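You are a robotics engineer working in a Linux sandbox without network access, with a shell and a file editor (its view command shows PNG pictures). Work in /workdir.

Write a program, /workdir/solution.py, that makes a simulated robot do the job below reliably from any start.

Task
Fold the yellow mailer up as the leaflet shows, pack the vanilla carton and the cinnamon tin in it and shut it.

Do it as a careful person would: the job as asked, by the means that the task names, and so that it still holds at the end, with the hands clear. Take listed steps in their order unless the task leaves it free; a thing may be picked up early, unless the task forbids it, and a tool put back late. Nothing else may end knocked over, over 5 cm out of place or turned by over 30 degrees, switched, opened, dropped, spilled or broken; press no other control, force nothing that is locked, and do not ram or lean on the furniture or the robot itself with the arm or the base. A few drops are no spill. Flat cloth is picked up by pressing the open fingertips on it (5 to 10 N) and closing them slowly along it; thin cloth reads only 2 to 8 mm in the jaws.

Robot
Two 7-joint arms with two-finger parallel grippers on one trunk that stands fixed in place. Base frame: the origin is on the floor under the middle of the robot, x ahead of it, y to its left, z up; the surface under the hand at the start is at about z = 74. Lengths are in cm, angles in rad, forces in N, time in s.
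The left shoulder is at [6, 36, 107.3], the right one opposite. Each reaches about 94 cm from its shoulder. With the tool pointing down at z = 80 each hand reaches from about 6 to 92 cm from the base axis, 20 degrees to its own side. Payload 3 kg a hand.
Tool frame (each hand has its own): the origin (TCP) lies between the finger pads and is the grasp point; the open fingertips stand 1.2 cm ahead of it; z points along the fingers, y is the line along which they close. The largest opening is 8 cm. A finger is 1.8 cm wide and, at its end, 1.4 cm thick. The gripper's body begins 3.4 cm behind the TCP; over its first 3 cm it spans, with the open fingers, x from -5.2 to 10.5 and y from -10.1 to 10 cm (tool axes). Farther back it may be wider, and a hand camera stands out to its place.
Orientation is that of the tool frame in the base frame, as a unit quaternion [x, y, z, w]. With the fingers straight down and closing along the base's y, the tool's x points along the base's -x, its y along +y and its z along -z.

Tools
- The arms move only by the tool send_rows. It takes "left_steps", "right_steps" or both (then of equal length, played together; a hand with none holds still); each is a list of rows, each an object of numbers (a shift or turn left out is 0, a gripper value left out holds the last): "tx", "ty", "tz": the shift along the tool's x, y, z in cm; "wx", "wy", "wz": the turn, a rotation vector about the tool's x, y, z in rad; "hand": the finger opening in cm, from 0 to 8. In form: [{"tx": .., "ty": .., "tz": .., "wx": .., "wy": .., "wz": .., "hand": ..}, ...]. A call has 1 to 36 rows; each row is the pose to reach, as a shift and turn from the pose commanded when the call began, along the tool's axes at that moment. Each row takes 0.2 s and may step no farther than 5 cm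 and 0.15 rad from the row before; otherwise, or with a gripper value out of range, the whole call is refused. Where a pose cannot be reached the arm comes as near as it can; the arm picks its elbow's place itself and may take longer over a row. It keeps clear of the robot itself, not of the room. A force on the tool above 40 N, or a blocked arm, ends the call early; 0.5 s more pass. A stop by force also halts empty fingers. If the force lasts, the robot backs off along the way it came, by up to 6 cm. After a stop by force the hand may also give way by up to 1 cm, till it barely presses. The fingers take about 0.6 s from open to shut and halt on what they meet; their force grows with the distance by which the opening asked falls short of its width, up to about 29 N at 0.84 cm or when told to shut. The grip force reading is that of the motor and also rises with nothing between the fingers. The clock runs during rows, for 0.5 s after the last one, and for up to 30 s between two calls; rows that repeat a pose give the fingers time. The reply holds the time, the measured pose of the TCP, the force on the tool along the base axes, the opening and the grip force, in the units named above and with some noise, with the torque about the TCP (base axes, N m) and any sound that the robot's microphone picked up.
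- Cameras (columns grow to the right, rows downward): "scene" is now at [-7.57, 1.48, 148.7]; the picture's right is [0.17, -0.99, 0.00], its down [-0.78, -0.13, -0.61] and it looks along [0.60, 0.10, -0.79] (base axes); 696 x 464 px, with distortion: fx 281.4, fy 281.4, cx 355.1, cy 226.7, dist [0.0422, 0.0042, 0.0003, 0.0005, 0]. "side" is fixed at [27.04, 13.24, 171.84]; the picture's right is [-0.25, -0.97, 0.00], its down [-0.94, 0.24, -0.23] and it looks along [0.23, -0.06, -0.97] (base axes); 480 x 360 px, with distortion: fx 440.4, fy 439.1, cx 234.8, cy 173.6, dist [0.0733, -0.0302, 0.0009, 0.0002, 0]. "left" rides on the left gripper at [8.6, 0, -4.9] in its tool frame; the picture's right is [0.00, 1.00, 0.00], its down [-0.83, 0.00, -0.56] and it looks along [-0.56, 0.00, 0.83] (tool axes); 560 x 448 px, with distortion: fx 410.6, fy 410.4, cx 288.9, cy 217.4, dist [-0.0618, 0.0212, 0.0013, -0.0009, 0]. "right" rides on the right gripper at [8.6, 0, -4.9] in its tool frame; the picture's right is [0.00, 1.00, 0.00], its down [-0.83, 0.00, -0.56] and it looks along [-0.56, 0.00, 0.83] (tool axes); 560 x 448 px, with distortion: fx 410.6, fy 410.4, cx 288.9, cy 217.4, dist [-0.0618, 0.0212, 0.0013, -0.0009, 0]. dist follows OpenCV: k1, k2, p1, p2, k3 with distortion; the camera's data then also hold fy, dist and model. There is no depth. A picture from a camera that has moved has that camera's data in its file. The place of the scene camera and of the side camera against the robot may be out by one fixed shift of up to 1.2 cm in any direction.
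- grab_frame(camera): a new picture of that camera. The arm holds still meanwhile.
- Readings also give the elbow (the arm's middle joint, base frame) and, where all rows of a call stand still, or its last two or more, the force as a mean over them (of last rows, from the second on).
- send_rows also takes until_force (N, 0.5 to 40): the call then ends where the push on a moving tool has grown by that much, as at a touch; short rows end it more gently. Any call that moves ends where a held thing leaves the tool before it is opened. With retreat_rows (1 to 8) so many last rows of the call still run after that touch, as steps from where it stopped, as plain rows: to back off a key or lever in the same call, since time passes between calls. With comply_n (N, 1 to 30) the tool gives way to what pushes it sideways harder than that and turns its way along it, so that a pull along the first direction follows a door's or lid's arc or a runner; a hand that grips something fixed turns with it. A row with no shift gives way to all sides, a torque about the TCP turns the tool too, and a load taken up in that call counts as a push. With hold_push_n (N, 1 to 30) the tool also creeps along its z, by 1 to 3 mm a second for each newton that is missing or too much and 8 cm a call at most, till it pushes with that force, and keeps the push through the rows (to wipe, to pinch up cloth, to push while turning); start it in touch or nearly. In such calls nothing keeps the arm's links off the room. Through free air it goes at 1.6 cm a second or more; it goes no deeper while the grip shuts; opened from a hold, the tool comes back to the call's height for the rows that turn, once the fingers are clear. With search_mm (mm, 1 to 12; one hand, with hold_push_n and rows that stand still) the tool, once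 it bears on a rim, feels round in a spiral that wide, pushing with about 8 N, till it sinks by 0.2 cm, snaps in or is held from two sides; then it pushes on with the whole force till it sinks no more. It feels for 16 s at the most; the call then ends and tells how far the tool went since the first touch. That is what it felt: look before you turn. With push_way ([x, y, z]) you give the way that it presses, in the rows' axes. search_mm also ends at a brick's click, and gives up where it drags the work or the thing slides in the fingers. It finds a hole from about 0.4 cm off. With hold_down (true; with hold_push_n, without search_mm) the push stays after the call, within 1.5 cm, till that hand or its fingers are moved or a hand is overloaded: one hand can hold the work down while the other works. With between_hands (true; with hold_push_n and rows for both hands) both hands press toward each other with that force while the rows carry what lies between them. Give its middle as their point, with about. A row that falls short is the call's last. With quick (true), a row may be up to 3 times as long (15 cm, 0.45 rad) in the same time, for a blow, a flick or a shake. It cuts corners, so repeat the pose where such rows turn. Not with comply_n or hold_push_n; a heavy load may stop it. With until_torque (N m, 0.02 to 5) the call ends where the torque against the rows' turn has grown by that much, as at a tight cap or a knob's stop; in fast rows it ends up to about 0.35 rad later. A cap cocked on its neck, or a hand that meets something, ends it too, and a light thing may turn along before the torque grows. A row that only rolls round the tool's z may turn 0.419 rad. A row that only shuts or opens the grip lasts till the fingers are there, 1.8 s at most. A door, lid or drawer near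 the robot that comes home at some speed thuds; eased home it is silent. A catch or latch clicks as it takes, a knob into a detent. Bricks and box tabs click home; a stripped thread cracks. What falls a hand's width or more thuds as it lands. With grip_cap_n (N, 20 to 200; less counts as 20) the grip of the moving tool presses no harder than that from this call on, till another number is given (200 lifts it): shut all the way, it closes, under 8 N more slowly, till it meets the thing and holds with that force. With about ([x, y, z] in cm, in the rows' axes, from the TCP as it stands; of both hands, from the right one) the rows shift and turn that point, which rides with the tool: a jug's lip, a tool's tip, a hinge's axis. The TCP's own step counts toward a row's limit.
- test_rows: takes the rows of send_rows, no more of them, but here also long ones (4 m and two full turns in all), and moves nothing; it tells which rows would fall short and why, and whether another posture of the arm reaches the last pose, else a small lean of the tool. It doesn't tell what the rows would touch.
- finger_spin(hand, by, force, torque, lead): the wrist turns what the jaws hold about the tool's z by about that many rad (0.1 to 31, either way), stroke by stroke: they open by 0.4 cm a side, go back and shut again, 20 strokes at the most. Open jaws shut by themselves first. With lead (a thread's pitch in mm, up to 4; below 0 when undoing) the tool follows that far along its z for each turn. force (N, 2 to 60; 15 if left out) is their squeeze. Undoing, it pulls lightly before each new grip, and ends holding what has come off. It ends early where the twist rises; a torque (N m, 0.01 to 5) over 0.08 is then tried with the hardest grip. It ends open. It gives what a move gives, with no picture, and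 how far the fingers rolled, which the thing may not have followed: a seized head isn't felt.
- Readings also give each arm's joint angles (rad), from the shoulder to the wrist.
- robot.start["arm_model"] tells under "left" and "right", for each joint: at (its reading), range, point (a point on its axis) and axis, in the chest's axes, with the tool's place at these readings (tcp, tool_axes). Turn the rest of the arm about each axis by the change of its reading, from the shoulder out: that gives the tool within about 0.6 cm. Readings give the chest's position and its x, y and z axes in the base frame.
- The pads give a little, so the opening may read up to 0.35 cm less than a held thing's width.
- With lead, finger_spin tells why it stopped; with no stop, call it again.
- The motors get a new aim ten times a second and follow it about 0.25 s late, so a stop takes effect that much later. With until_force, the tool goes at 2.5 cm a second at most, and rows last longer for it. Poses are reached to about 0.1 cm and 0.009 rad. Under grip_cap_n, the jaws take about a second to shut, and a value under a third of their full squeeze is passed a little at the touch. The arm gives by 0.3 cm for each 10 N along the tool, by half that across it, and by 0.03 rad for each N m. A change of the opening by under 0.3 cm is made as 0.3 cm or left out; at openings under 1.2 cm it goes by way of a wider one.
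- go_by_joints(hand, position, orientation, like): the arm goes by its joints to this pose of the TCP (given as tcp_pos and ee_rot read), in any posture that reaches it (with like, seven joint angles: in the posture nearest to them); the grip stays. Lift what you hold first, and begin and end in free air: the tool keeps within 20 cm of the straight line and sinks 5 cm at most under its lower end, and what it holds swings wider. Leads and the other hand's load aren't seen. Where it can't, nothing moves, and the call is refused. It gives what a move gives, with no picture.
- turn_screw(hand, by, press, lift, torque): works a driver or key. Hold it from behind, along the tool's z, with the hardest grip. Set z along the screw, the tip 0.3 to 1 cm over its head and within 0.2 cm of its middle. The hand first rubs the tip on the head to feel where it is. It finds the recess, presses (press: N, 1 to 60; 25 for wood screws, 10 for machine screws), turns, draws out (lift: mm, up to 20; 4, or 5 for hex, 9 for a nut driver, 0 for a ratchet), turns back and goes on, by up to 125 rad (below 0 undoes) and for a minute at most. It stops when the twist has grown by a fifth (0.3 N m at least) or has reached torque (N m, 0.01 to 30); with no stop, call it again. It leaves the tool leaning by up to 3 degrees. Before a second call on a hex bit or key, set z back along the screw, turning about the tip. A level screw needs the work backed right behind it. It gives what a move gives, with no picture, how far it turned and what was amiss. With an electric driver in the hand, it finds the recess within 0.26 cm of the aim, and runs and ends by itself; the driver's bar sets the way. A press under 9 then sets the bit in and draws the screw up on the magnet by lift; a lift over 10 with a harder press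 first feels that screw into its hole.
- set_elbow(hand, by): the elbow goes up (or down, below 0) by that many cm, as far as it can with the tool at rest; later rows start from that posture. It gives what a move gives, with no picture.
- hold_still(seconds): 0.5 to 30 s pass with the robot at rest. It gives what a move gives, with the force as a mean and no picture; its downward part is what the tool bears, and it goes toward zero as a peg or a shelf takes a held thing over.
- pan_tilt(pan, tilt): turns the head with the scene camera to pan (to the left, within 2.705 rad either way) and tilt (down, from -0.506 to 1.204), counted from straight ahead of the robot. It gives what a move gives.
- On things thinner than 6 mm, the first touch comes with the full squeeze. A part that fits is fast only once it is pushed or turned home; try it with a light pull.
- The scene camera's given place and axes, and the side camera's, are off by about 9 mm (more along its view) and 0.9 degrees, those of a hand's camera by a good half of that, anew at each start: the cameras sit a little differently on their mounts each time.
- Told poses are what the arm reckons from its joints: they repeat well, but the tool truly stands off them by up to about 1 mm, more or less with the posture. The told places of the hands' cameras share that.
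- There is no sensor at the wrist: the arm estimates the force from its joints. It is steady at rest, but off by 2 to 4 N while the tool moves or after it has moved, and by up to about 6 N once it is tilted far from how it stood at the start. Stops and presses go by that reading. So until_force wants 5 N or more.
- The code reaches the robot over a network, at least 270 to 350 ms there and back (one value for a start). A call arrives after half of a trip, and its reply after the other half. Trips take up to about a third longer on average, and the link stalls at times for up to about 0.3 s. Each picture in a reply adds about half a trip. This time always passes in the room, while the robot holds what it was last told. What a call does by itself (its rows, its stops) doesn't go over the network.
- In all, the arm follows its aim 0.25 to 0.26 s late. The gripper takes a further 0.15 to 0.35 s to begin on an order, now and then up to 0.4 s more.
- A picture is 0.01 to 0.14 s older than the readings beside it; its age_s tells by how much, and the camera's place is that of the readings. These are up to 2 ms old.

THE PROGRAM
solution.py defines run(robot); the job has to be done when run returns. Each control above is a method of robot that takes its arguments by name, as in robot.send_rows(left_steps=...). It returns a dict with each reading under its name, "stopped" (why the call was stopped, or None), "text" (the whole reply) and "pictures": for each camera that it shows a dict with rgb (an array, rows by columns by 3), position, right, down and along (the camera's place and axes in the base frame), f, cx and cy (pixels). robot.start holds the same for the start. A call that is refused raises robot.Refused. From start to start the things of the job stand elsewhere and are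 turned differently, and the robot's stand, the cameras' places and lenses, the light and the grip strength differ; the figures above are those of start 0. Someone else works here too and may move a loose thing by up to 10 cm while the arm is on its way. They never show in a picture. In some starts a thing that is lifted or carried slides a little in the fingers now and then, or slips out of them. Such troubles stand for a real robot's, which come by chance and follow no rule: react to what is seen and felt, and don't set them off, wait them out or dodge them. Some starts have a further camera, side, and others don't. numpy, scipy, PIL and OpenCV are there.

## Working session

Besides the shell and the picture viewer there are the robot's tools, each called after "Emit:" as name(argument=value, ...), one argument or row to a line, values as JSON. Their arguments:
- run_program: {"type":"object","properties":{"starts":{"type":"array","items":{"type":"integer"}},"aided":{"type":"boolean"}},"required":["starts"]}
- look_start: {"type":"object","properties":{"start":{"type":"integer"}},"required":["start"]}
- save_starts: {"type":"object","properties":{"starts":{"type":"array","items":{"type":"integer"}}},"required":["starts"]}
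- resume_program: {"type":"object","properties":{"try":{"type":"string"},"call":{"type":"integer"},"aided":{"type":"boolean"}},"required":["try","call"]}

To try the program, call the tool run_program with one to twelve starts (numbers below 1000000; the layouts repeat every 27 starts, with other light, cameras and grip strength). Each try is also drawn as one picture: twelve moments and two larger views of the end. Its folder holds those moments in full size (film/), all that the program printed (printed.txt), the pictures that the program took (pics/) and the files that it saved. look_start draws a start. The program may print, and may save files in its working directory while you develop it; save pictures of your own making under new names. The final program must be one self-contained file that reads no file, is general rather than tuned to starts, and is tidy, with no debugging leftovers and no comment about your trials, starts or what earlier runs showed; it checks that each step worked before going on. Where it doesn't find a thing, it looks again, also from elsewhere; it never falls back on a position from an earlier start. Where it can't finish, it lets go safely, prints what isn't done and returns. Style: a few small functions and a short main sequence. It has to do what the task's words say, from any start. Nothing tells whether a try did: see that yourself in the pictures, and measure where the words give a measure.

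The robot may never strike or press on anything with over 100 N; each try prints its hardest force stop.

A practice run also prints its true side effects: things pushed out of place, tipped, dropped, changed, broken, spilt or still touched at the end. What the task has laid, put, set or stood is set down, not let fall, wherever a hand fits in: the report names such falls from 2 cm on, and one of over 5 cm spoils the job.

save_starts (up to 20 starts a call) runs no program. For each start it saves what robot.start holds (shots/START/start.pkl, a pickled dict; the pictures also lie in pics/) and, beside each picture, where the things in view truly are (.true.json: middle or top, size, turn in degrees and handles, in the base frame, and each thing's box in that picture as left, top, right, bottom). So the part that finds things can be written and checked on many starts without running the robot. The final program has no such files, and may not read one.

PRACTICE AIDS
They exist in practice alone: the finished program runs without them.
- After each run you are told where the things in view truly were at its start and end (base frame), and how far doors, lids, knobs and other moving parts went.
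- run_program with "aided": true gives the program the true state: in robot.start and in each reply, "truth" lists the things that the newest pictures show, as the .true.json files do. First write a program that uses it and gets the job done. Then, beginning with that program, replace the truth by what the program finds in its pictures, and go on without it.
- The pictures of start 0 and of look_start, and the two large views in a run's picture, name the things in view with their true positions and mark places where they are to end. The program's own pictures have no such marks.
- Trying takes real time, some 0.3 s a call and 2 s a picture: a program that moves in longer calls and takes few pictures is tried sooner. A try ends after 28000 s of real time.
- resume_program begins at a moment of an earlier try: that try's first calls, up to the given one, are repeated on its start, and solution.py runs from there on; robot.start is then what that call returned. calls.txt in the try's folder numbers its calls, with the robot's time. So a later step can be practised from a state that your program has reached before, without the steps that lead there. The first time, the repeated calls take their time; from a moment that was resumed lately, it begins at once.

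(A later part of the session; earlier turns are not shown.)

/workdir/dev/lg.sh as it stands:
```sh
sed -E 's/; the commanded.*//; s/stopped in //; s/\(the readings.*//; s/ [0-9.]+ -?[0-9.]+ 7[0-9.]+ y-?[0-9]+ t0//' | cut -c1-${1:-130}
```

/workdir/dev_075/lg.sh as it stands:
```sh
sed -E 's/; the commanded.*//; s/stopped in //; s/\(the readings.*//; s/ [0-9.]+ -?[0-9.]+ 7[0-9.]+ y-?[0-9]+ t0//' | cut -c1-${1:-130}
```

```bash
cd /workdir; cat dev/prep.py
```

```text
# ---------------------------------------------------------------- Finding things and making room

SHOULDER = np.array([6, 36])  # the left one
GRIP_HEIGHT = 0.75  # of the fingertips over an item's foot
HUB = np.array([0, 4.2, 0])  # the blank takes least room when it is turned about this point
HAND_CORNERS = np.array([(x, y * s, z) for s in (-1, 1) for x, y, z in (  # of the gripper's body, in the tool frame
    (2.8, 10.2, -6), (-2.8, 10.2, -6), (10.9, 1.8, -7), (9.3, 1.8, -4.7), (-5.2, 1.8, -4.8), (0, 5.4, 1.2))])
CORNERS = {"front": (13.47, -5.55), "rear": (13.47, 5.55), "wing": (7.27, 21.72)}  # hollows in the blank's outline


def clearance(table, pose):
    """How far a hand stays from the things behind and to the right of the table's clear part."""
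    x, y, z = (HAND_CORNERS @ pose[1].T + pose[0]).T
    return min((y - table.right).min(), (table.back(y) + (z - TABLE_Z) / 4 - x).min())


def outward(side, pose):
    """How far the hand's camera is turned from facing the robot toward the hand's own side."""
    return np.degrees(np.arctan2(-side * pose[1][1, 0], -pose[1][0, 0]))


def cramped(side, pose):
    """Whether the hand is so near its own shoulder that the elbow is folded almost to its stop."""
    return np.linalg.norm(pose[0][:2] - SHOULDER * (1, -side)) < 32.4


def lane(table):
    """The y at which the blank has room on both sides."""
    return np.clip(0, table.left - 48, table.left - 27)


def look_pose(side, target, azimuth, distance):
    """The hand's camera looks at the target from the robot's side, or from `azimuth` farther outward."""
    way = np.array([sin(azimuth), -cos(azimuth), 0])
    tip = way * (0.56 * distance - 8.6) + (0, 0, 0.83 * distance - 6.1)
    return Frame.flat(*target[:2], TABLE_Z, -90).pose(side, tip, camera=way, grip=8)


def look_from(arms, eyes, side, *where):
    arms.move({side: [look_pose(side, *where)]}, step=4.5)
    return eyes.look(side)


def survey(arms, eyes):
    """Looks at the blank from several places to learn how the cameras sit, and measures the table."""
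    for _ in range(3):
        views = [eyes.look()]
        rough = match_blank(views[0])
        middle = np.minimum(rough.out(HUB), (60, 20, TABLE_Z))
        for side in NAME:
            for across, azimuth, distance in ((6, 0, 45), (-6, 0, 32), (-2, 120, 40)):
                views.append(look_from(arms, eyes, side, middle + (0, across * side, 0), azimuth, distance))
            arms.move({side: [Frame.flat(*rough.origin, -90).pose(side, (0, 0, 12), grip=0)]}, step=4.5)
            arms.touch(side, TABLE_Z + CARD)
            arms.rest(side)
        quality = calibrate(views, list(eyes.errors.values()), rough)
        print('calibration', round(quality, 2))  # DEV
        if quality > 0.5:
            return Table(views[0])
    raise GiveUp("the mailer was not found")


def views_of(arms, eyes, place):
    """The head's view, and for as long as more are wanted, views of this place from the hands that are free."""
    yield eyes.look()
    for side in filter(arms.resting, NAME):
        view = look_from(arms, eyes, side, place, 0, 48)
        arms.rest(side)
        yield view
    yield eyes.look()


def find_blank(arms, eyes, table):
    for view in views_of(arms, eyes, (table.front + 16, lane(table))):
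        blank, share = refine(view, match_blank(view), BLANK_RIM)
        print('   blank share', round(share, 2))  # DEV
        if share > 0.4:
            return blank
    raise GiveUp("the flat mailer was lost from sight")


def find_lie(arms, eyes, near):
    for azimuth in (70, 20):
        views = [eyes.look()]
        for side in NAME:
            views.append(look_from(arms, eyes, side, near.origin, azimuth, 50))
            arms.rest(side)
        lie, area = match_lie(views, near)
        print('   lie area', round(area)); KEEP(views, near, eyes)  # DEV
        if area > 150:
            return lie
    raise GiveUp("the half-folded mailer was lost from sight")


def find_box(arms, eyes, near):
    for view in views_of(arms, eyes, near.origin):
        box, share = match_box(view, near)
        print('   box', box.into(near.origin)[:2].round(2), round(box.yaw - near.yaw, 1), 'share %.2f' % share, seen_inside(view, box, CARTON), seen_inside(view, box, TIN)); DBG('found', box)  # DEV
        if share > 0.55:
            return box
    raise GiveUp("the folded mailer was lost from sight")


def still_there(eyes, blank):
    """Whether what the hands leave visible of the blank still lies in this place."""
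    frame, share = refine(eyes.look(), blank, BLANK_RIM)
    print('   still', frame.into(blank.origin)[:2].round(2), round(frame.yaw - blank.yaw, 1), round(share, 2))  # DEV
    return share > 0.15 and frame.near(blank, 0.6, 2)


def item_guesses(view, table, item):
    """Likely places of the item on the clear part of the table, within reach of the hand that takes it."""
    across = (-14, table.left - 2) if item.side == LEFT else (table.right + 1, 14)
    low, high = np.array([(table.front + 1, table.front + 48), across]).T
    return [place for place in search_item(view, item, low, high) if place[0] < table.back(place[1])]


def room(box, places, half_width=9.0):
    """How far the nearest of these places lies outside the folded box."""
    outside = np.abs(box.into(places)[..., :2]) - (half_width, 5.6)
    return np.linalg.norm(outside.clip(0), axis=-1).min()


def close_views(arms, eyes, table, item, box):
    """Looks closely at likely patches, picked from the head's view and then from the hand's."""
    last = eyes.seen.get(item)
    for across in (None, 20, 0):
        if across is None:
            view = eyes.look()
        else:
            view = look_from(arms, eyes, item.side, (table.front + 20, -across * item.side), 0, 50)
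        guesses = [guess for guess in item_guesses(view, table, item) if not box or room(box, guess) > 1]
        for guess in sorted(guesses, key=lambda p: last is None or np.linalg.norm(p - last) > 3)[:4]:
            distance = 40 if box and room(box, guess) < 16 else 25
            for azimuth in (0, 60):
                yield look_from(arms, eyes, item.side, guess, azimuth, distance), guess
        arms.rest(item.side)


def find_item(arms, eyes, table, item, box=None):
    """The first patch that shows the item's shape, colour and print, or else the best one without print."""
    best, found = 0.5, None
    for view, guess in close_views(arms, eyes, table, item, box):
        score, printed, place = match_item(view, item, guess)
        if score > (0.42 if printed else best) and (not box or room(box, place.origin) > 1):
            best, found = score, place
            if printed:
                break
    require(found, f"the {item.name} was not found")
    eyes.seen[item] = found.origin
    return found


def item_pose(place, lift=0.0, grip=None, tilt=0.0, lean=0.0):
    """Grip across an item that lies at `place` with its length along that frame's y."""
    tips = np.array([0, -0.5, GRIP_HEIGHT + lift])
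    place = place.turned(tips, (0, 1, 0), tilt).turned(tips, (1, 0, 0), lean)
    return place.pose(RIGHT, tips, camera=(0, -1, 0), grip=grip)


def choose_grip(table, item, place):
    """The best grip that keeps the hand off the things around: its frame, its lean, and whether it suits packing."""
    grips = []
    for spin, twist, lean in product((0, 180, 90, 270)[:4 if item is TIN else 2], (0, -20, 20), (0, -28)):
        frame = place.turned(np.zeros(3), (0, 0, 1), spin + twist)
        pose = item_pose(frame, lean=lean)
        if -65 < outward(item.side, pose) < 150 and not (spin % 180 and twist):
            cost = abs(twist) + abs(lean) + spin % 180 + abs(outward(item.side, pose) - 35) / 50
            grips.append((cost + 100 * max(0.5 - clearance(table, pose), 0), frame, lean, not (lean or spin % 180)))
    return min(grips, key=lambda grip: grip[0])[1:]


def holds(arms, item):
    return ITEM_HEIGHT - 0.4 < arms.read(item.side, "gripper_width") < item.size[1] + 0.8


def pick(arms, item, frame, lean=0.0):
    """Grips the item lightly; tells whether it is in the jaws."""
    arms.move({item.side: [item_pose(frame, 13, 8, lean=lean), item_pose(frame, 1.6, lean=lean)]})
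    if arms.move({item.side: [item_pose(frame, lean=lean)]}, step=0.4, until_force=8):
        return False
    arms.grip(item.side, 0, grip_cap_n=20)
    print('   pick', item.name, frame.yaw.round(), lean, arms.read(item.side, 'gripper_width'))  # DEV
    return holds(arms, item)


def release(arms, item):
    arms.grip(item.side, 8, grip_cap_n=200)
    arms.shift(item.side, (0, 0, 12))
    arms.rest(item.side)


def gap(blanks, places):
    """The distance from each place to the nearest of the blank's positions."""
    outline = cv2.convexHull(np.float32(OUTLINE)) if len(blanks) > 1 else np.float32(OUTLINE)
    return np.min([[-cv2.pointPolygonTest(outline, tuple(point[:2]), True) for point in blank.into(places)]
                   for blank in blanks], 0)


def stowing_place(table, item):
    """Where the item is out of the way while the mailer is folded."""
    y = np.clip(lane(table) - 25 * item.side, table.right + 11.5, table.left - 5)
    return np.array([min(table.front + 33, table.back(y) - 5.5), y, TABLE_Z])


def choose_spot(eyes, table, item, path, yaws, lean):
    """The free place nearest to the item's stowing place where the hand has room."""
    home = stowing_place(table, item)
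    places = home + [(x, y, 0) for x in range(-28, 8, 2) for y in range(-22, 23, 2)]
    x, y, _ = places.T
    places = places[(x > table.front + 4) & (x < np.minimum(table.back(y) - 5, 80 + lean / 3)) & (y < table.left - 3)]
    costs = np.linalg.norm(places - home, axis=1) + 30 * (6.5 - gap(path, places)).clip(0)
    for other in eyes.seen.keys() - {item}:
        costs += 30 * (13 - np.linalg.norm(places - eyes.seen[other], axis=1)).clip(0)
    spots = [(cost + yaw_cost, Frame.flat(*place, yaw))
             for cost, place in zip(costs, places) for yaw_cost, yaw in enumerate(yaws)]
    return min(spots, key=lambda spot: spot[0] - 50 * min(clearance(table, item_pose(spot[1], lean=lean)), 0))[1]


def stow(arms, eyes, table, item, path, box=None):
    """Lays an item toward the back of the table, beside the lane and off the blank's path."""
    for _ in range(4):
        frame, lean, _ = choose_grip(table, item, find_item(arms, eyes, table, item, box))
        spot = choose_spot(eyes, table, item, path, (-90, frame.yaw) if lean else (-90,), lean)
        done = pick(arms, item, frame, lean)
        if done:
            inward = min(frame.origin[0], spot.origin[0]), max(frame.origin[1], spot.origin[1]), TABLE_Z
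            way = [frame, Frame(inward, frame.axes), Frame(inward, spot.axes), spot]
            arms.move({item.side: [item_pose(place, 2.5, lean=lean) for place in way]})
            arms.move({item.side: [item_pose(spot, 0.05, lean=lean)]}, step=0.4, until_force=8)
            done = holds(arms, item)
        release(arms, item)
        if done:
            eyes.seen[item] = spot.origin
            return
    raise GiveUp(f"the {item.name} could not be moved out of the way")


def where_is(arms, eyes, table, item):
    """The item's place as last seen, if the head's view still shows it there; else it is sought anew."""
    last = eyes.seen.get(item)
    if last is None or not any(np.linalg.norm(p - last) < 2.5 for p in item_guesses(eyes.look(), table, item)):
        find_item(arms, eyes, table, item)
        arms.rest(item.side)
    return eyes.seen[item]


def depth(table, width):
    """How far back the table is clear within this distance of the lane."""
    return table.back(lane(table) + np.arange(-width, width)).min()


def blank_path(table, blank, goal):
    """Frames that take the blank to where it has room to turn, turn it, and take it to its goal."""
    start, end = (np.r_[frame.out(HUB)[:2], wrap(frame.yaw + 90)] for frame in (blank, goal))
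    middle = np.clip(depth(table, 15) - 26, table.front + 12, max(table.front + 12, 47)), lane(table)
    stops = [start, end] if abs(start[2]) < 25 else [start, np.r_[middle, start[2]], np.r_[middle, 0], end]
    path = [blank]
    for a, b in zip(stops, stops[1:]):
        for t in sweep(0, 1, 1 / max(1, np.linalg.norm((b - a) / (1.5, 1.5, 4)))):
            x, y, yaw = a + t * (b - a)
            path.append(Frame.flat(x, y, TABLE_Z, yaw - 90).shifted(-HUB))
    return path


def corner_pose(blank, flap, corner, camera, play=0.15, z=0.15):
    """Closed fingertips in a hollow corner of the blank's outline."""
    x, y = CORNERS[corner]
    half = (0.9, FINGER) if camera[0] else (FINGER, 0.9)
    return blank.pose(flap, (x + half[0] + play, y + np.sign(y) * (half[1] + play), z), camera=camera, grip=0)


def choose_corners(table, path):
    """The two opposite corners, one for each hand, with which the hands can follow the path farthest."""
    def follow(side, corner):
        poses = list(takewhile(lambda pose: -30 < outward(side, pose) < 165 and clearance(table, pose) > 0,
                               (corner_pose(blank, *corner) for blank in path)))
        return len(poses) - sum(abs(outward(side, pose) - 60) for pose in poses) / (200 * len(path)), corner, poses
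    cameras, choices = ((1, 0, 0), (-1, 0, 0), (0, 1, 0), (0, -1, 0)), []
    for far, flap, side, slant in product(("rear", "wing"), NAME, NAME, (1.1, 2.0)):
        best = {hand: max((follow(hand, (*corner, camera)) for camera in cameras), key=lambda way: way[0])
                for hand, corner in ((side, (flap, far)), (-side, (-flap, "front")))}
        apart = [left[0] - right[0] for left, right in zip(best[LEFT][2], best[RIGHT][2])]
        count = len(list(takewhile(lambda d: abs(d[0]) < slant * d[1], apart)))
        easy = not any(cramped(hand, pose) for hand, way in best.items() for pose in way[2][:count])
        corners = {hand: way[1] for hand, way in best.items()}
        choices.append((count > 3 or count == len(path), easy, -slant, count, corners))
    *_, count, corners = max(choices, key=lambda choice: choice[:-1])
    return corners, path[:count]


def slide_blank(arms, eyes, table, path):
    """Cages the blank between two fingertips and guides it along as much of the path as they can."""
    corners, path = choose_corners(table, path)
    require(len(path) > 1, "the flat mailer lies where the hands cannot turn it")
    print('   slide', corners, len(path))  # DEV

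    def way(*stations):
        return {side: [corner_pose(blank, *corner, *how) for blank, *how in stations]
                for side, corner in corners.items()}
    for side, (above,) in way((path[0], 1.2, 13)).items():
        arms.move({side: [(rest_pose(side)[0], *above[1:]), above]}, step=4.5)
    arms.move(way((path[0], 1.2, 0.8)))
    if still_there(eyes, path[0]):
        with suppress(GiveUp):  # a blocked slide ends where it is, and the caller plans the next one from there
            arms.move(way((path[0], 1.2)), step=0.2)
            arms.move(way((path[0],)), step=0.5); DBG('caged')
            arms.move(way(*[(blank,) for blank in path])); DBG('slid', path[-1])
            arms.move(way((path[-1], 0.8), (path[-1], 1.2, 1.5)), step=0.5)
    arms.move({side: [(p + (0, 0, 11), r, None), (rest_pose(side)[0], r, None)]
               for side, (p, r) in arms.aim.items()}, step=4.5)
    arms.rest(LEFT, RIGHT)


def bring_to_edge(arms, eyes, table):
    """Clears the items away and lays the blank so that its front wall overhangs the table's edge."""
    goal = Frame.flat(max(table.front + HALF_DEPTH, 36), lane(table), TABLE_Z, -90)
    for _ in range(14):
        places = {item: where_is(arms, eyes, table, item) for item in (TIN, CARTON)}
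        blank = find_blank(arms, eyes, table); DBG('blank', blank)
        there = blank.near(goal, 0.8, 2.5)
        path = [blank] if there else blank_path(table, blank, goal)
        in_way = [item for item, place in places.items() if gap(path, [place])[0] < np.hypot(*item.size) / 2 + 0.5
                  or there and np.linalg.norm(place - stowing_place(table, item)) > 3]
        if in_way:
            stow(arms, eyes, table, in_way[0], path)
        elif there:
            return blank
        else:
            slide_blank(arms, eyes, table, path)
    raise GiveUp("the flat mailer could not be brought to the table's edge")
```

```bash
cd /workdir; cat dev/see.py
```

```text
# ---------------------------------------------------------------- Seeing

TABLE_Z, CLEAR_WIDTH = 74.0, 81.0  # the table's height, and the width of its clear part from its left end on
HALF_DEPTH, HALF_WIDTH, HEIGHT, LID_LENGTH = 5.4, 8.83, 5.9, 10.46  # the panels, from crease to crease
EAR_X, WING_X, MID = 8.49, 7.69, 0.14  # the creases of the ears and of the lid's wings; half the card's thickness
CARD, ITEM_HEIGHT = 0.3, 1.7
Item = namedtuple("Item", "name size red side")  # footprint, range of redness, and the hand that packs it
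Lie = namedtuple("Lie", "box angle floor")  # of the half-folded mailer, with its front wall's and floor's slopes
CARTON = Item("vanilla carton", (3.0, 8.5), (0.04, 0.22), LEFT)
TIN = Item("cinnamon tin", (4.2, 6.2), (0.16, 1.0), RIGHT)
HALF_OUTLINE = np.array([
    (1.1, -11.27), (8.4, -11.25), (8.7, -11.05), (10.9, -10.93), (13.47, -9.5), (13.47, -5.58), (14.6, -5.53),
    (15, -5.12), (21.15, -4.85), (21.15, 4.85), (15, 5.12), (14.6, 5.53), (13.47, 5.58), (13.47, 9.5), (10.9, 10.93),
    (8.7, 11.05), (8.2, 11.5), (9.7, 12.25), (11.1, 13.5), (12.72, 15.9), (12.72, 19.3), (7.85, 21), (7.7, 21.7),
    (7.27, 21.8), (7.27, 25.1), (6.7, 26.25), (5.4, 26.98)])
OUTLINE = np.vstack([HALF_OUTLINE, HALF_OUTLINE[::-1] * (-1, 1)])  # of the blank


class View:
    """A picture, with its camera's pose corrected by `error` (a shift and a turn in the camera's axes)."""

    def __init__(self, picture, error):
        self.picture, self.error = picture, error
        self.rgb = picture["rgb"].astype(np.float32)
        self.axes = np.stack([picture["right"], picture["down"], picture["along"]], 1)

    def project(self, points):
        c = self.picture
        seen = (np.asarray(points) - c["position"]) @ self.axes @ Rot.from_rotvec(self.error[3:]).as_matrix()
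        seen = seen - self.error[:3]
        x, y = np.moveaxis(seen[..., :2] / np.maximum(seen[..., 2:], 1), -1, 0)
        k1, k2, p1, p2, k3 = c.get("dist", np.zeros(5))
        r = np.minimum(x * x + y * y, 3)
        bulge = 1 + r * (k1 + r * (k2 + r * k3))
        return np.stack([c["cx"] + c["f"] * (x * bulge + 2 * p1 * x * y + p2 * (r + 2 * x * x)),
                         c["cy"] + c.get("fy", c["f"]) * (y * bulge + 2 * p2 * x * y + p1 * (r + 2 * y * y))], -1)

    def sample(self, points):
        """Colours at a 2-d array of points; NaN outside the picture."""
        return cv2.remap(self.rgb, self.project(points).astype(np.float32), None, cv2.INTER_LINEAR,
                         borderValue=(np.nan,) * 3)

    def plan(self, frame, xs, ys):
        """The picture as a map of this frame's xy plane, indexed [x, y]."""
        return self.sample(frame.out(np.stack(np.meshgrid(xs, ys, [0.0], indexing="ij"), -1)[:, :, 0]))


def yellowness(rgb):
    r, g, b = np.moveaxis(rgb, -1, 0)
    return (2 * g - 0.7 * r - 1.3 * b) / (r + g + b + 60)


def redness(rgb):
    r, g, b = np.moveaxis(rgb, -1, 0)
    return (r - g) / (r + g + b + 60)


def darkness(rgb):
    return -0.25 * np.log(rgb[..., 1] + 20)


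def glow(rgb):
    return yellowness(rgb) - darkness(rgb)


def tint(rgb):
    """Higher on yellow card than on wood, in the light as well as in a shadow."""
    return 0.25 * np.log((rgb[..., 1] + 12) / (rgb[..., 2] + 12))


def shade(rgb):
    """High on yellow card that is turned from the light, and lower on wood, also in a shadow."""
    return tint(rgb) + 0.5 * darkness(rgb)


def rectangle(width, length):
    return np.array([(1, -1), (1, 1), (-1, 1), (-1, -1)]) * (width / 2, length / 2)


def spun(outline, yaw):
    return outline @ turn((0, 0, 1), yaw)[:2, :2].T


def match(view, feature, outlines, middle, span, step):
    """Best fit of the outlines, keyed by yaw, within `span` of `middle`: its score (up to 1) and its frame."""
    size = int(max(np.abs(outline).max() for outline in outlines.values()) / step) + 5
    grid = step * np.arange(-size - span // step, size + span // step + 1)
    plan = feature(view.plan(Frame.flat(*middle, 0), grid, grid))
    slopes = np.nan_to_num(np.dstack(np.gradient(cv2.GaussianBlur(plan, None, 1.2))))
    slopes /= np.linalg.norm(slopes, axis=2, keepdims=True) + 0.01
    fits = []
    for yaw, outline in outlines.items():
        shape = np.zeros((2 * size + 1,) * 2, np.float32)
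        cv2.fillPoly(shape, [np.int32((outline[:, ::-1] / step + size) * 16)], 1, shift=4)
        border = np.dstack(np.gradient(cv2.GaussianBlur(shape, None, 1.2)))
        score = cv2.matchTemplate(slopes, border, cv2.TM_CCORR) / np.linalg.norm(border, axis=2).sum()
        i, j = np.unravel_index(score.argmax(), score.shape)
        fits.append((score[i, j], middle[0] + grid[i + size], middle[1] + grid[j + size], TABLE_Z, yaw))
    return max(fits)[0], Frame.flat(*max(fits)[1:])


def match_blank(view, near=None):
    """The blank's rough frame, sought on the whole table or else close to an earlier fit."""
    yaws = np.arange(0, 360, 3) if near is None else near.yaw + np.arange(-6, 7, 1.5)
    middle, span = ((55, 0), 40) if near is None else (near.origin[:2], 6)
    return match(view, yellowness, {yaw: spun(OUTLINE, yaw) for yaw in yaws}, (*middle, TABLE_Z + CARD), span, 0.5)[1]


def match_item(view, item, near):
    """Fits the item's silhouette in a close view: how well shape and colour fit, whether it bears print, its frame."""
    def contrast(rgb):
        rgb = cv2.GaussianBlur(rgb, None, 1)
        return darkness(rgb) - 3 * yellowness(rgb)
    camera = view.picture["position"]
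    tops = {yaw: spun(rectangle(*item.size), yaw) for yaw in range(0, 180, 2)}
    for span in (12, 2):
        foot = (camera - near)[:2] * ITEM_HEIGHT / (camera[2] - TABLE_Z)
        outlines = {yaw: cv2.convexHull(np.float32([*top, *(top + foot)]))[:, 0] for yaw, top in tops.items()}
        score, frame = match(view, contrast, outlines, (*near[:2], TABLE_Z + ITEM_HEIGHT), span, 0.05 + span / 80)
        near = frame.origin
    top = view.plan(frame.shifted((0, 0, ITEM_HEIGHT)), *(np.arange(-0.4 * s, 0.4 * s, 0.06) for s in item.size))
    red, dark = np.percentile(redness(np.nan_to_num(top)), 75), darkness(np.nan_to_num(top))
    lettering = np.median((cv2.GaussianBlur(dark, None, 1) - cv2.GaussianBlur(dark, None, 4)).std(0))
    print('   item', item.name, round(float(score), 2), round(float(red), 2), round(float(lettering), 3), near.round(2), frame.yaw.round())  # DEV
    return score * ((red > 0.26) == (item is TIN)), lettering > 0.012, frame


def search_item(view, item, low, high):
    """Dark patches of the item's size and colour that have a lighter ground on all sides, the best first."""
    step, found = 0.25, []
    middle, span = (low + high) / 2, np.linalg.norm(high - low) / 2 + 8
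    grid = np.arange(-span, span, step)
    wide, long = (int(length / step) | 1 for length in item.size)
    for yaw in range(0, 180, 10):
        frame = Frame.flat(*middle, TABLE_Z + ITEM_HEIGHT / 2, yaw)
        plan = np.nan_to_num(view.plan(frame, grid, grid))
        dark = cv2.morphologyEx(darkness(plan), cv2.MORPH_CLOSE, np.ones((5, 5)))
        sides = [np.roll(cv2.blur(dark, box), way * (length // 2 + 7), axis)
                 for axis, box, length in ((0, (long, 4), wide), (1, (4, wide), long)) for way in (-1, 1)]
        score = cv2.blur(dark, (long, wide)) - 0.7 * np.max(sides, 0) - 0.3 * np.mean(sides, 0)
        red = redness(cv2.blur(plan, (long - 4, wide - 4)))
        grain = cv2.blur(np.abs(darkness(plan) - dark), (long - 4, wide - 4))
        score += np.minimum(grain, score.clip(0))
        score *= (red > item.red[0]) & (red < item.red[1])
        for i, j in np.argwhere((score == cv2.dilate(score, np.ones((15, 15)))) & (score > 0.02)):
            x, y, _ = frame.out((grid[i], grid[j], 0))
            if low[0] < x < high[0] and low[1] < y < high[1]:
                found.append((score[i, j], x, y, TABLE_Z))
    places = []
    for _, *place in sorted(found, reverse=True):
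        if all(np.linalg.norm(other - place) > 5 for other in places):
            places.append(np.array(place))
    return places


def border(feature, corners, z, closed=False):
    """A model edge: points along a line at height z, normals to its right, and the feature that falls that way."""
    corners = np.array([*corners, *corners[:closed]], float)
    points, normals = [], []
    for a, b in zip(corners, corners[1:]):
        for t in np.arange(0.5, np.linalg.norm(b - a) - 0.3, 0.7):
            points.append([*(a + t * unit(b - a)), z])
            normals.append([unit(b - a)[1], -unit(b - a)[0], 0])
    return np.array(points), np.array(normals), feature


BLANK_RIM = border(yellowness, OUTLINE, CARD, closed=True)
BOX_EDGES = (border(shade, [(-8.5, -5.35), (8.5, -5.35)], 0), border(shade, [(8, -5.35), (-8, -5.35)], 6.04),
             border(yellowness, [(8.97, -5), (8.97, 5)], 6.1), border(yellowness, [(-8.97, 5), (-8.97, -5)], 6.1))
LID_HINGE = border(glow, [(7.5, 5.54), (-7.5, 5.54)], 6.1)


def find_edges(view, frame, model, reach):
    """Looks along the model's normals for the steepest fall of its feature.

    Returns the model points that have one, and for each a line in the picture (normal and offset)."""
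    points, normals = frame.out(model[0]), model[1] @ frame.axes.T
    start = view.project(points)
    pixel = 0.1 / np.linalg.norm(view.project(points + 0.1 * normals) - start, axis=1).clip(0.05)
    count = int(reach / np.median(pixel) * 2) + 5
    offsets = np.arange(-count, count + 1) * pixel[:, None] / 2
    profile = model[2](view.sample(points[:, None] + offsets[..., None] * normals[:, None]))
    weights = np.array([1, 2, 3, 2, 0, -2, -3, -2, -1]) / 8
    fall = np.nan_to_num(sum(profile[:, k:k - 8 or None] * weight for k, weight in enumerate(weights)))
    best = fall[:, 1:-1].argmax(1) + 1
    before, peak, after = (fall[np.arange(len(fall)), best + k] for k in (-1, 0, 1))
    offset = (best + 4 - count + (after - before) / (2 * (2 * peak - before - after) + 1e-9)) * pixel / 2
    found = points + offset.clip(-2 * reach, 2 * reach)[:, None] * normals
    good = (peak > 0.025) & (peak >= before) & (peak >= after)
    way = view.project(found + 0.1 * np.cross(frame.axes[:, 2], normals)) - view.project(found)
    across = way[:, ::-1] * (1, -1) / np.linalg.norm(way, axis=1, keepdims=True).clip(1e-9)
    return model[0][good], across[good], (across * view.project(found)).sum(1)[good]


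def misfit(view, frame, edges):
    points, across, offset = edges
    return (view.project(frame.out(points)) * across).sum(1) - offset


def calibrate(views, errors, near):
    """Fits the cameras' mounting errors to several views of the flat blank, and tells the share of edges that fit."""
    frames = [match_blank(view, near) for view in views]
    spread = np.repeat([0.6, 0.012], 3)
    values = np.r_[frames[-1].origin[:2], frames[-1].yaw, np.zeros(6 * len(errors))]

    def residuals(v):
        for error, new in zip(errors, v[3:].reshape(-1, 6)):
            error[:] = new * spread
        frame = Frame.flat(v[0], v[1], TABLE_Z, v[2])
        return np.concatenate([misfit(view, frame, e) for view, e in zip(views, edges)] + [v[3:] * 0.5])
    for reach, slack in ((1.2, 5.0), (0.7, 1.0), (0.4, 0.5)):
        edges = [find_edges(view, frame, BLANK_RIM, reach) for view, frame in zip(views, frames)]
        values = least_squares(residuals, values, loss="soft_l1" if slack > 1 else "cauchy", f_scale=slack).x
        frames = [Frame.flat(values[0], values[1], TABLE_Z, values[2])] * len(views)
    return np.mean(np.abs(residuals(values)) < 1)


def refine(view, frame, *models):
    """Slides and turns a frame on the table until the models' edges lie on the picture's; also gives their share."""
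    for reach in (1.2, 0.6, 0.4):
        edges = [np.concatenate(part) for part in zip(*(find_edges(view, frame, model, reach) for model in models))]
        if len(edges[0]) < 8:
            return frame, 0.0
        fit = least_squares(lambda v: misfit(view, Frame.flat(*v[:2], TABLE_Z, v[2]), edges),
                            [*frame.origin[:2], frame.yaw], loss="soft_l1" if reach > 1 else "cauchy")
        frame = Frame.flat(*fit.x[:2], TABLE_Z, fit.x[2])
    return frame, np.sum(np.abs(fit.fun) < 1) / sum(len(model[0]) for model in models)


def match_box(view, near):
    """The folded box, sought within 12 cm and 45 degrees of where it was left; also gives the share of edges seen."""
    places = near.origin + [(x, y, 0) for x, y in product(np.arange(-12, 12.1, 0.5), repeat=2)]
    fits = []
    for yaw in near.yaw + np.arange(-45, 46, 5):
        axes, score = turn((0, 0, 1), yaw), 0
        for points, normals, feature in BOX_EDGES:
            inside, outside = (feature(view.sample(places[:, None] + (points + way * normals)[::2] @ axes.T))
                               for way in (-0.5, 0.5))
            score += np.nan_to_num(inside - outside).clip(-0.06, 0.06).mean(1)
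        fits.append((score.max(), *places[score.argmax()], yaw))
    return refine(view, Frame.flat(*max(fits)[1:]), *BOX_EDGES)


FLAP = np.vstack([(HALF_WIDTH, 5.5), (HALF_WIDTH, -5.5), HALF_OUTLINE[6:12]])
PANELS = (np.vstack([FLAP[:2], FLAP[2:] * (-1, 1)]), FLAP,  # the floor with its left flap, and the right flap
          np.vstack([(EAR_X, -HALF_DEPTH), (EAR_X, -11.25), HALF_OUTLINE[1:6] * (-1, 1)]),  # front wall and left ear
          np.vstack([(EAR_X, HALF_DEPTH), HALF_OUTLINE[15:], HALF_OUTLINE[:11:-1] * (-1, 1)]))  # back wall and lid


def match_lie(views, near):
    """Fits the silhouette of the mailer with bent long walls, lying on its floor or its lid; also gives its area."""
    grid, hinge = np.arange(-30, 30.0), np.array([0, HALF_DEPTH, MID])
    gains = [(tint(view.rgb) - np.nanmedian(tint(view.plan(near, grid, grid))) - 0.06).clip(-0.05, 0.05) * 20
             * (np.linalg.norm(view.picture["position"] - near.origin) / view.picture["f"]) ** 2 for view in views]

    def lie(x, y, yaw, front, back, flap, on_lid):
        floor = back * round(on_lid)
        return Lie(near.shifted((x, y, 0)).turned(hinge, (0, 0, 1), yaw), floor + front, floor), back, flap

    def cost(values):
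        (box, angle, floor), back, flap = lie(*values)
        base, area = box.turned(hinge, (-1, 0, 0), floor), 0
        frames = (base, base.turned(np.array([HALF_WIDTH, 0, MID]), (0, -1, 0), flap),
                  base.turned(hinge * (1, -1, 1), (-1, 0, 0), angle - floor), base.turned(hinge, (1, 0, 0), back))
        for view, gain in zip(views, gains):
            mask = np.zeros(gain.shape, np.uint8)
            for frame, panel in zip(frames, PANELS):
                corners = view.project(frame.out(np.insert(panel, 2, MID, 1)))
                cv2.fillPoly(mask, [np.int32(corners * 16)], 1, shift=4)
            area += cv2.mean(gain, mask)[0] * cv2.countNonZero(mask) / len(views)
        return -area
    bounds = (-14, 14), (-18, 18), (-35, 35), (-5, 60), (0, 85), (0, 25), (0, 1)
    fit = differential_evolution(cost, bounds, seed=0, tol=0.001, polish=False)
    return lie(*fit.x)[0], -fit.fun


def looks_shut(view, near):
    """Only a shut lid lies bright from the front wall's top to its hinge."""
    box = refine(view, near, *BOX_EDGES, LID_HINGE)[0]
    shares = [np.sum(np.abs(misfit(view, box, find_edges(view, box, model, 0.5))) < 1.5) / len(model[0])
              for model in (BOX_EDGES[1], LID_HINGE)]
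    light = view.plan(box.shifted((0, 0, 6.1)), np.arange(-6, 6.1, 0.25), np.arange(-4, 4.1, 0.25))[..., 1]
    print('   lid', np.round(shares, 2), near.into(box.origin).round(1), np.percentile(light, 10) / np.median(light))  # DEV
    return box.near(near, 1.5, 5) and min(shares) > 0.4 and np.percentile(light, 10) > 0.3 * np.median(light)


def seen_inside(view, box, item):
    """Whether something that is not yellow covers part of the item's half of the box's floor."""
    xs = np.arange(-6.5, 6.6, 0.25)
    floor = yellowness(view.plan(box.shifted((0, 0, 2)), item.side * xs, np.arange(-1.2, 1.3, 0.25)))
    return np.mean(floor[xs >= 0] < 0.55 * np.percentile(floor, 90)) > 0.15


class Table:
    """The clear part of the table: its front edge, its two sides, and how far back it reaches at each y."""

    def __init__(self, view):
        xs, self.ys = np.arange(18, 105, 0.25), np.arange(-70, 75, 0.25)
        plan = np.nan_to_num(view.plan(Frame.flat(0, 0, TABLE_Z, 0), xs, self.ys))
        ahead = np.abs(self.ys + 5) < 25
        light = np.median(np.log(plan[xs < 60][:, ahead].sum(2) + 60), 1)
        self.front = xs[np.argmax(light[4:] - light[:-4]) + 2]
        warmth = (plan[..., 0] - plan[..., 2]) / (plan.sum(2) + 60)
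        warmth /= np.median(warmth[(xs > self.front + 20) & (xs < self.front + 38)][:, ahead])
        across = np.percentile(warmth[(xs > self.front + 2) & (xs < self.front + 35)], 85, 0)
        self.left = self.ys[np.argmax((across < 0.3) & (self.ys > 0))]
        self.right = self.left - CLEAR_WIDTH
        pale = (warmth < 0.6) & (xs > self.front + 35)[:, None] & (self.ys > self.right) & (self.ys < self.left - 2)
        taken = np.uint8(np.ones_like(pale) * (xs > self.front + 52)[:, None])
        for patch in cv2.findContours(np.uint8(pale), cv2.RETR_EXTERNAL, cv2.CHAIN_APPROX_SIMPLE)[0]:
            if cv2.contourArea(cv2.convexHull(patch)) > 1500:
                cv2.fillPoly(taken, [cv2.convexHull(patch)], 1)
        self.backs = minimum_filter1d(xs[np.argmax(taken, 0)] - 1, 17)

    def back(self, y):
        return np.interp(np.minimum(y, self.left - 5), self.ys, self.backs)


class Eyes:
    """Takes pictures, and keeps each camera's mounting error and where the items were last seen."""

    def __init__(self, robot):
        self.robot, self.seen = robot, {}
        self.errors = {camera: np.zeros(6) for camera in ("scene", "left", "right")}

    def look(self, camera="scene"):
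        camera = NAME.get(camera, camera)
        return View(self.robot.grab_frame(camera=camera)["pictures"][camera], self.errors[camera])
```

```bash
cd /workdir; cp dev/final_v4.py solution.py; ls runs | tail -15; cat runs/096_start16201/log.txt | sh dev/lg.sh 140 | tail -40
```

```text
092_start10826
093_start10808
094_start10808
095_start16200
095_start16205
095_start16208
095_start16220
095_start16222
095_start16226
096_start16201
096_start16203
096_start16209
096_start16213
096_start16217
096_start16227
72 blank err -0.08 -0.09 yaw 0.2  L -1,0,0 7.98 R 0,0,0 7.98 
   item vanilla carton 0.57 0.09 0.014 [53.52 16.3  74.  ] 14.0
   pick vanilla carton -166.0 0 2.89
   blank share 0.98
98 blank err -0.09 -0.09 yaw 0.2  L 1,1,0 7.96 R -1,1,1 7.98  [vanilla]
   slide {-1: (-1, 'rear', (1, 0, 0)), 1: (1, 'front', (0, -1, 0))} 18
   still [-0.03 -0.04] 0.0 0.69
117 slid err -0.05 0.60 yaw 1.0  L 0,1,0 0.0 R -1,-1,0 0.0 
   blank share 0.98
132 blank err -0.00 -0.13 yaw -0.4  L 0,0,0 0.0 R -1,1,-1 0.0 
   item cinnamon tin 0.74 0.46 0.048 [ 65.54 -36.16  74.  ] 46.0
   pick cinnamon tin -134.0 0 4.13
   blank share 0.97
157 blank err -0.01 -0.13 yaw -0.4  L 0,0,-1 0.0 R 0,1,0 8.0  [cinnamo]
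176 pinned err -0.01 -0.13 yaw -0.4  L 0,2,0 8.0 R -2,-3,20 7.98 
   still [ 0.02 -0.07] 0.1 0.46
182 near err -0.10 -0.03 yaw -0.4 fw=56.6 L -4,3,-4 2.07 R -2,-1,20 7.98 
185 shut err -0.20 -0.03 yaw -0.4  L 1,0,0 0.29 R -1,1,19 7.98 
195 up err -0.20 0.07 yaw -0.4 fw=88.5 L -1,0,0 0.29 R -2,-1,7 7.97 
STAND-IN roll_back_walll (1, 0.80873057551395, 'slide') 16 20
   width 0.29
202 slid 44.6 0.0 79.7 y-89 t77 bw=74.8 fw=29.0 L -2,1,2 0.29 R 4,1,6 7.97 
204 rolled 46.5 0.1 79.5 y-89 t97 bw=96.9 fw=13.8 L -1,1,3 0.29 R 2,0,7 7.97 
207 rolled 50.0 0.2 77.9 y-89 t141 bw=138.0 fw=-13.5 L 2,0,11 0.3 R 3,0,7 7.97 
211 rolled 45.6 0.1 79.6 y-89 t88 bw=88.4 fw=18.8 L 1,-2,1 0.29 R 2,0,8 7.97 
STAND-IN set_downl (0, 0.04438512032427433, 'slide') 1 9
   width 0.21
224 slid 46.5 0.3 79.5 y-89 t79 bw=78.7 L 0,1,1 0.21 R 0,0,0 8.0 
  ! 229.7  ['row 3 (left hand): the held thing left the tool
   land False [-0.4  1.8  0. ] [-1.07 -0.03  0.93]
230 down err -0.40 5.50 yaw -1.0 bw=58.7 fw=13.2 L 0,2,0 0.0 R -1,0,-1 8.0 
237 up err -0.40 5.50 yaw -1.0  L -1,0,0 7.96 R -1,0,0 8.0 
244 lost err -0.40 5.50 yaw -1.0  L 0,1,0 7.96 R 0,2,-1 8.0 
   lie area 665
   lie [-0.3  5.6] a 60 f 0 true f 0 fw None yawerr -0.8 x,n,deep None
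276 around err -0.02 0.39 yaw -0.2  L 0,2,-1 7.96 R 0,0,-1 8.0 
281 taken err 0.20 3.10 yaw -1.2 fw=21.5 L 0,2,0 0.47 R 0,0,-1 8.0 
Not done: fold the mailer, pack the vanilla carton, pack the cinnamon tin, shut the mailer (the front wall could not be gripped).
  ! 284.7  ['row 1 (left hand): the force on the tool passed its limit at 44 N 
  ! 286.2  ['row 3 (left hand): the force on the tool passed its limit at 50 N 
```

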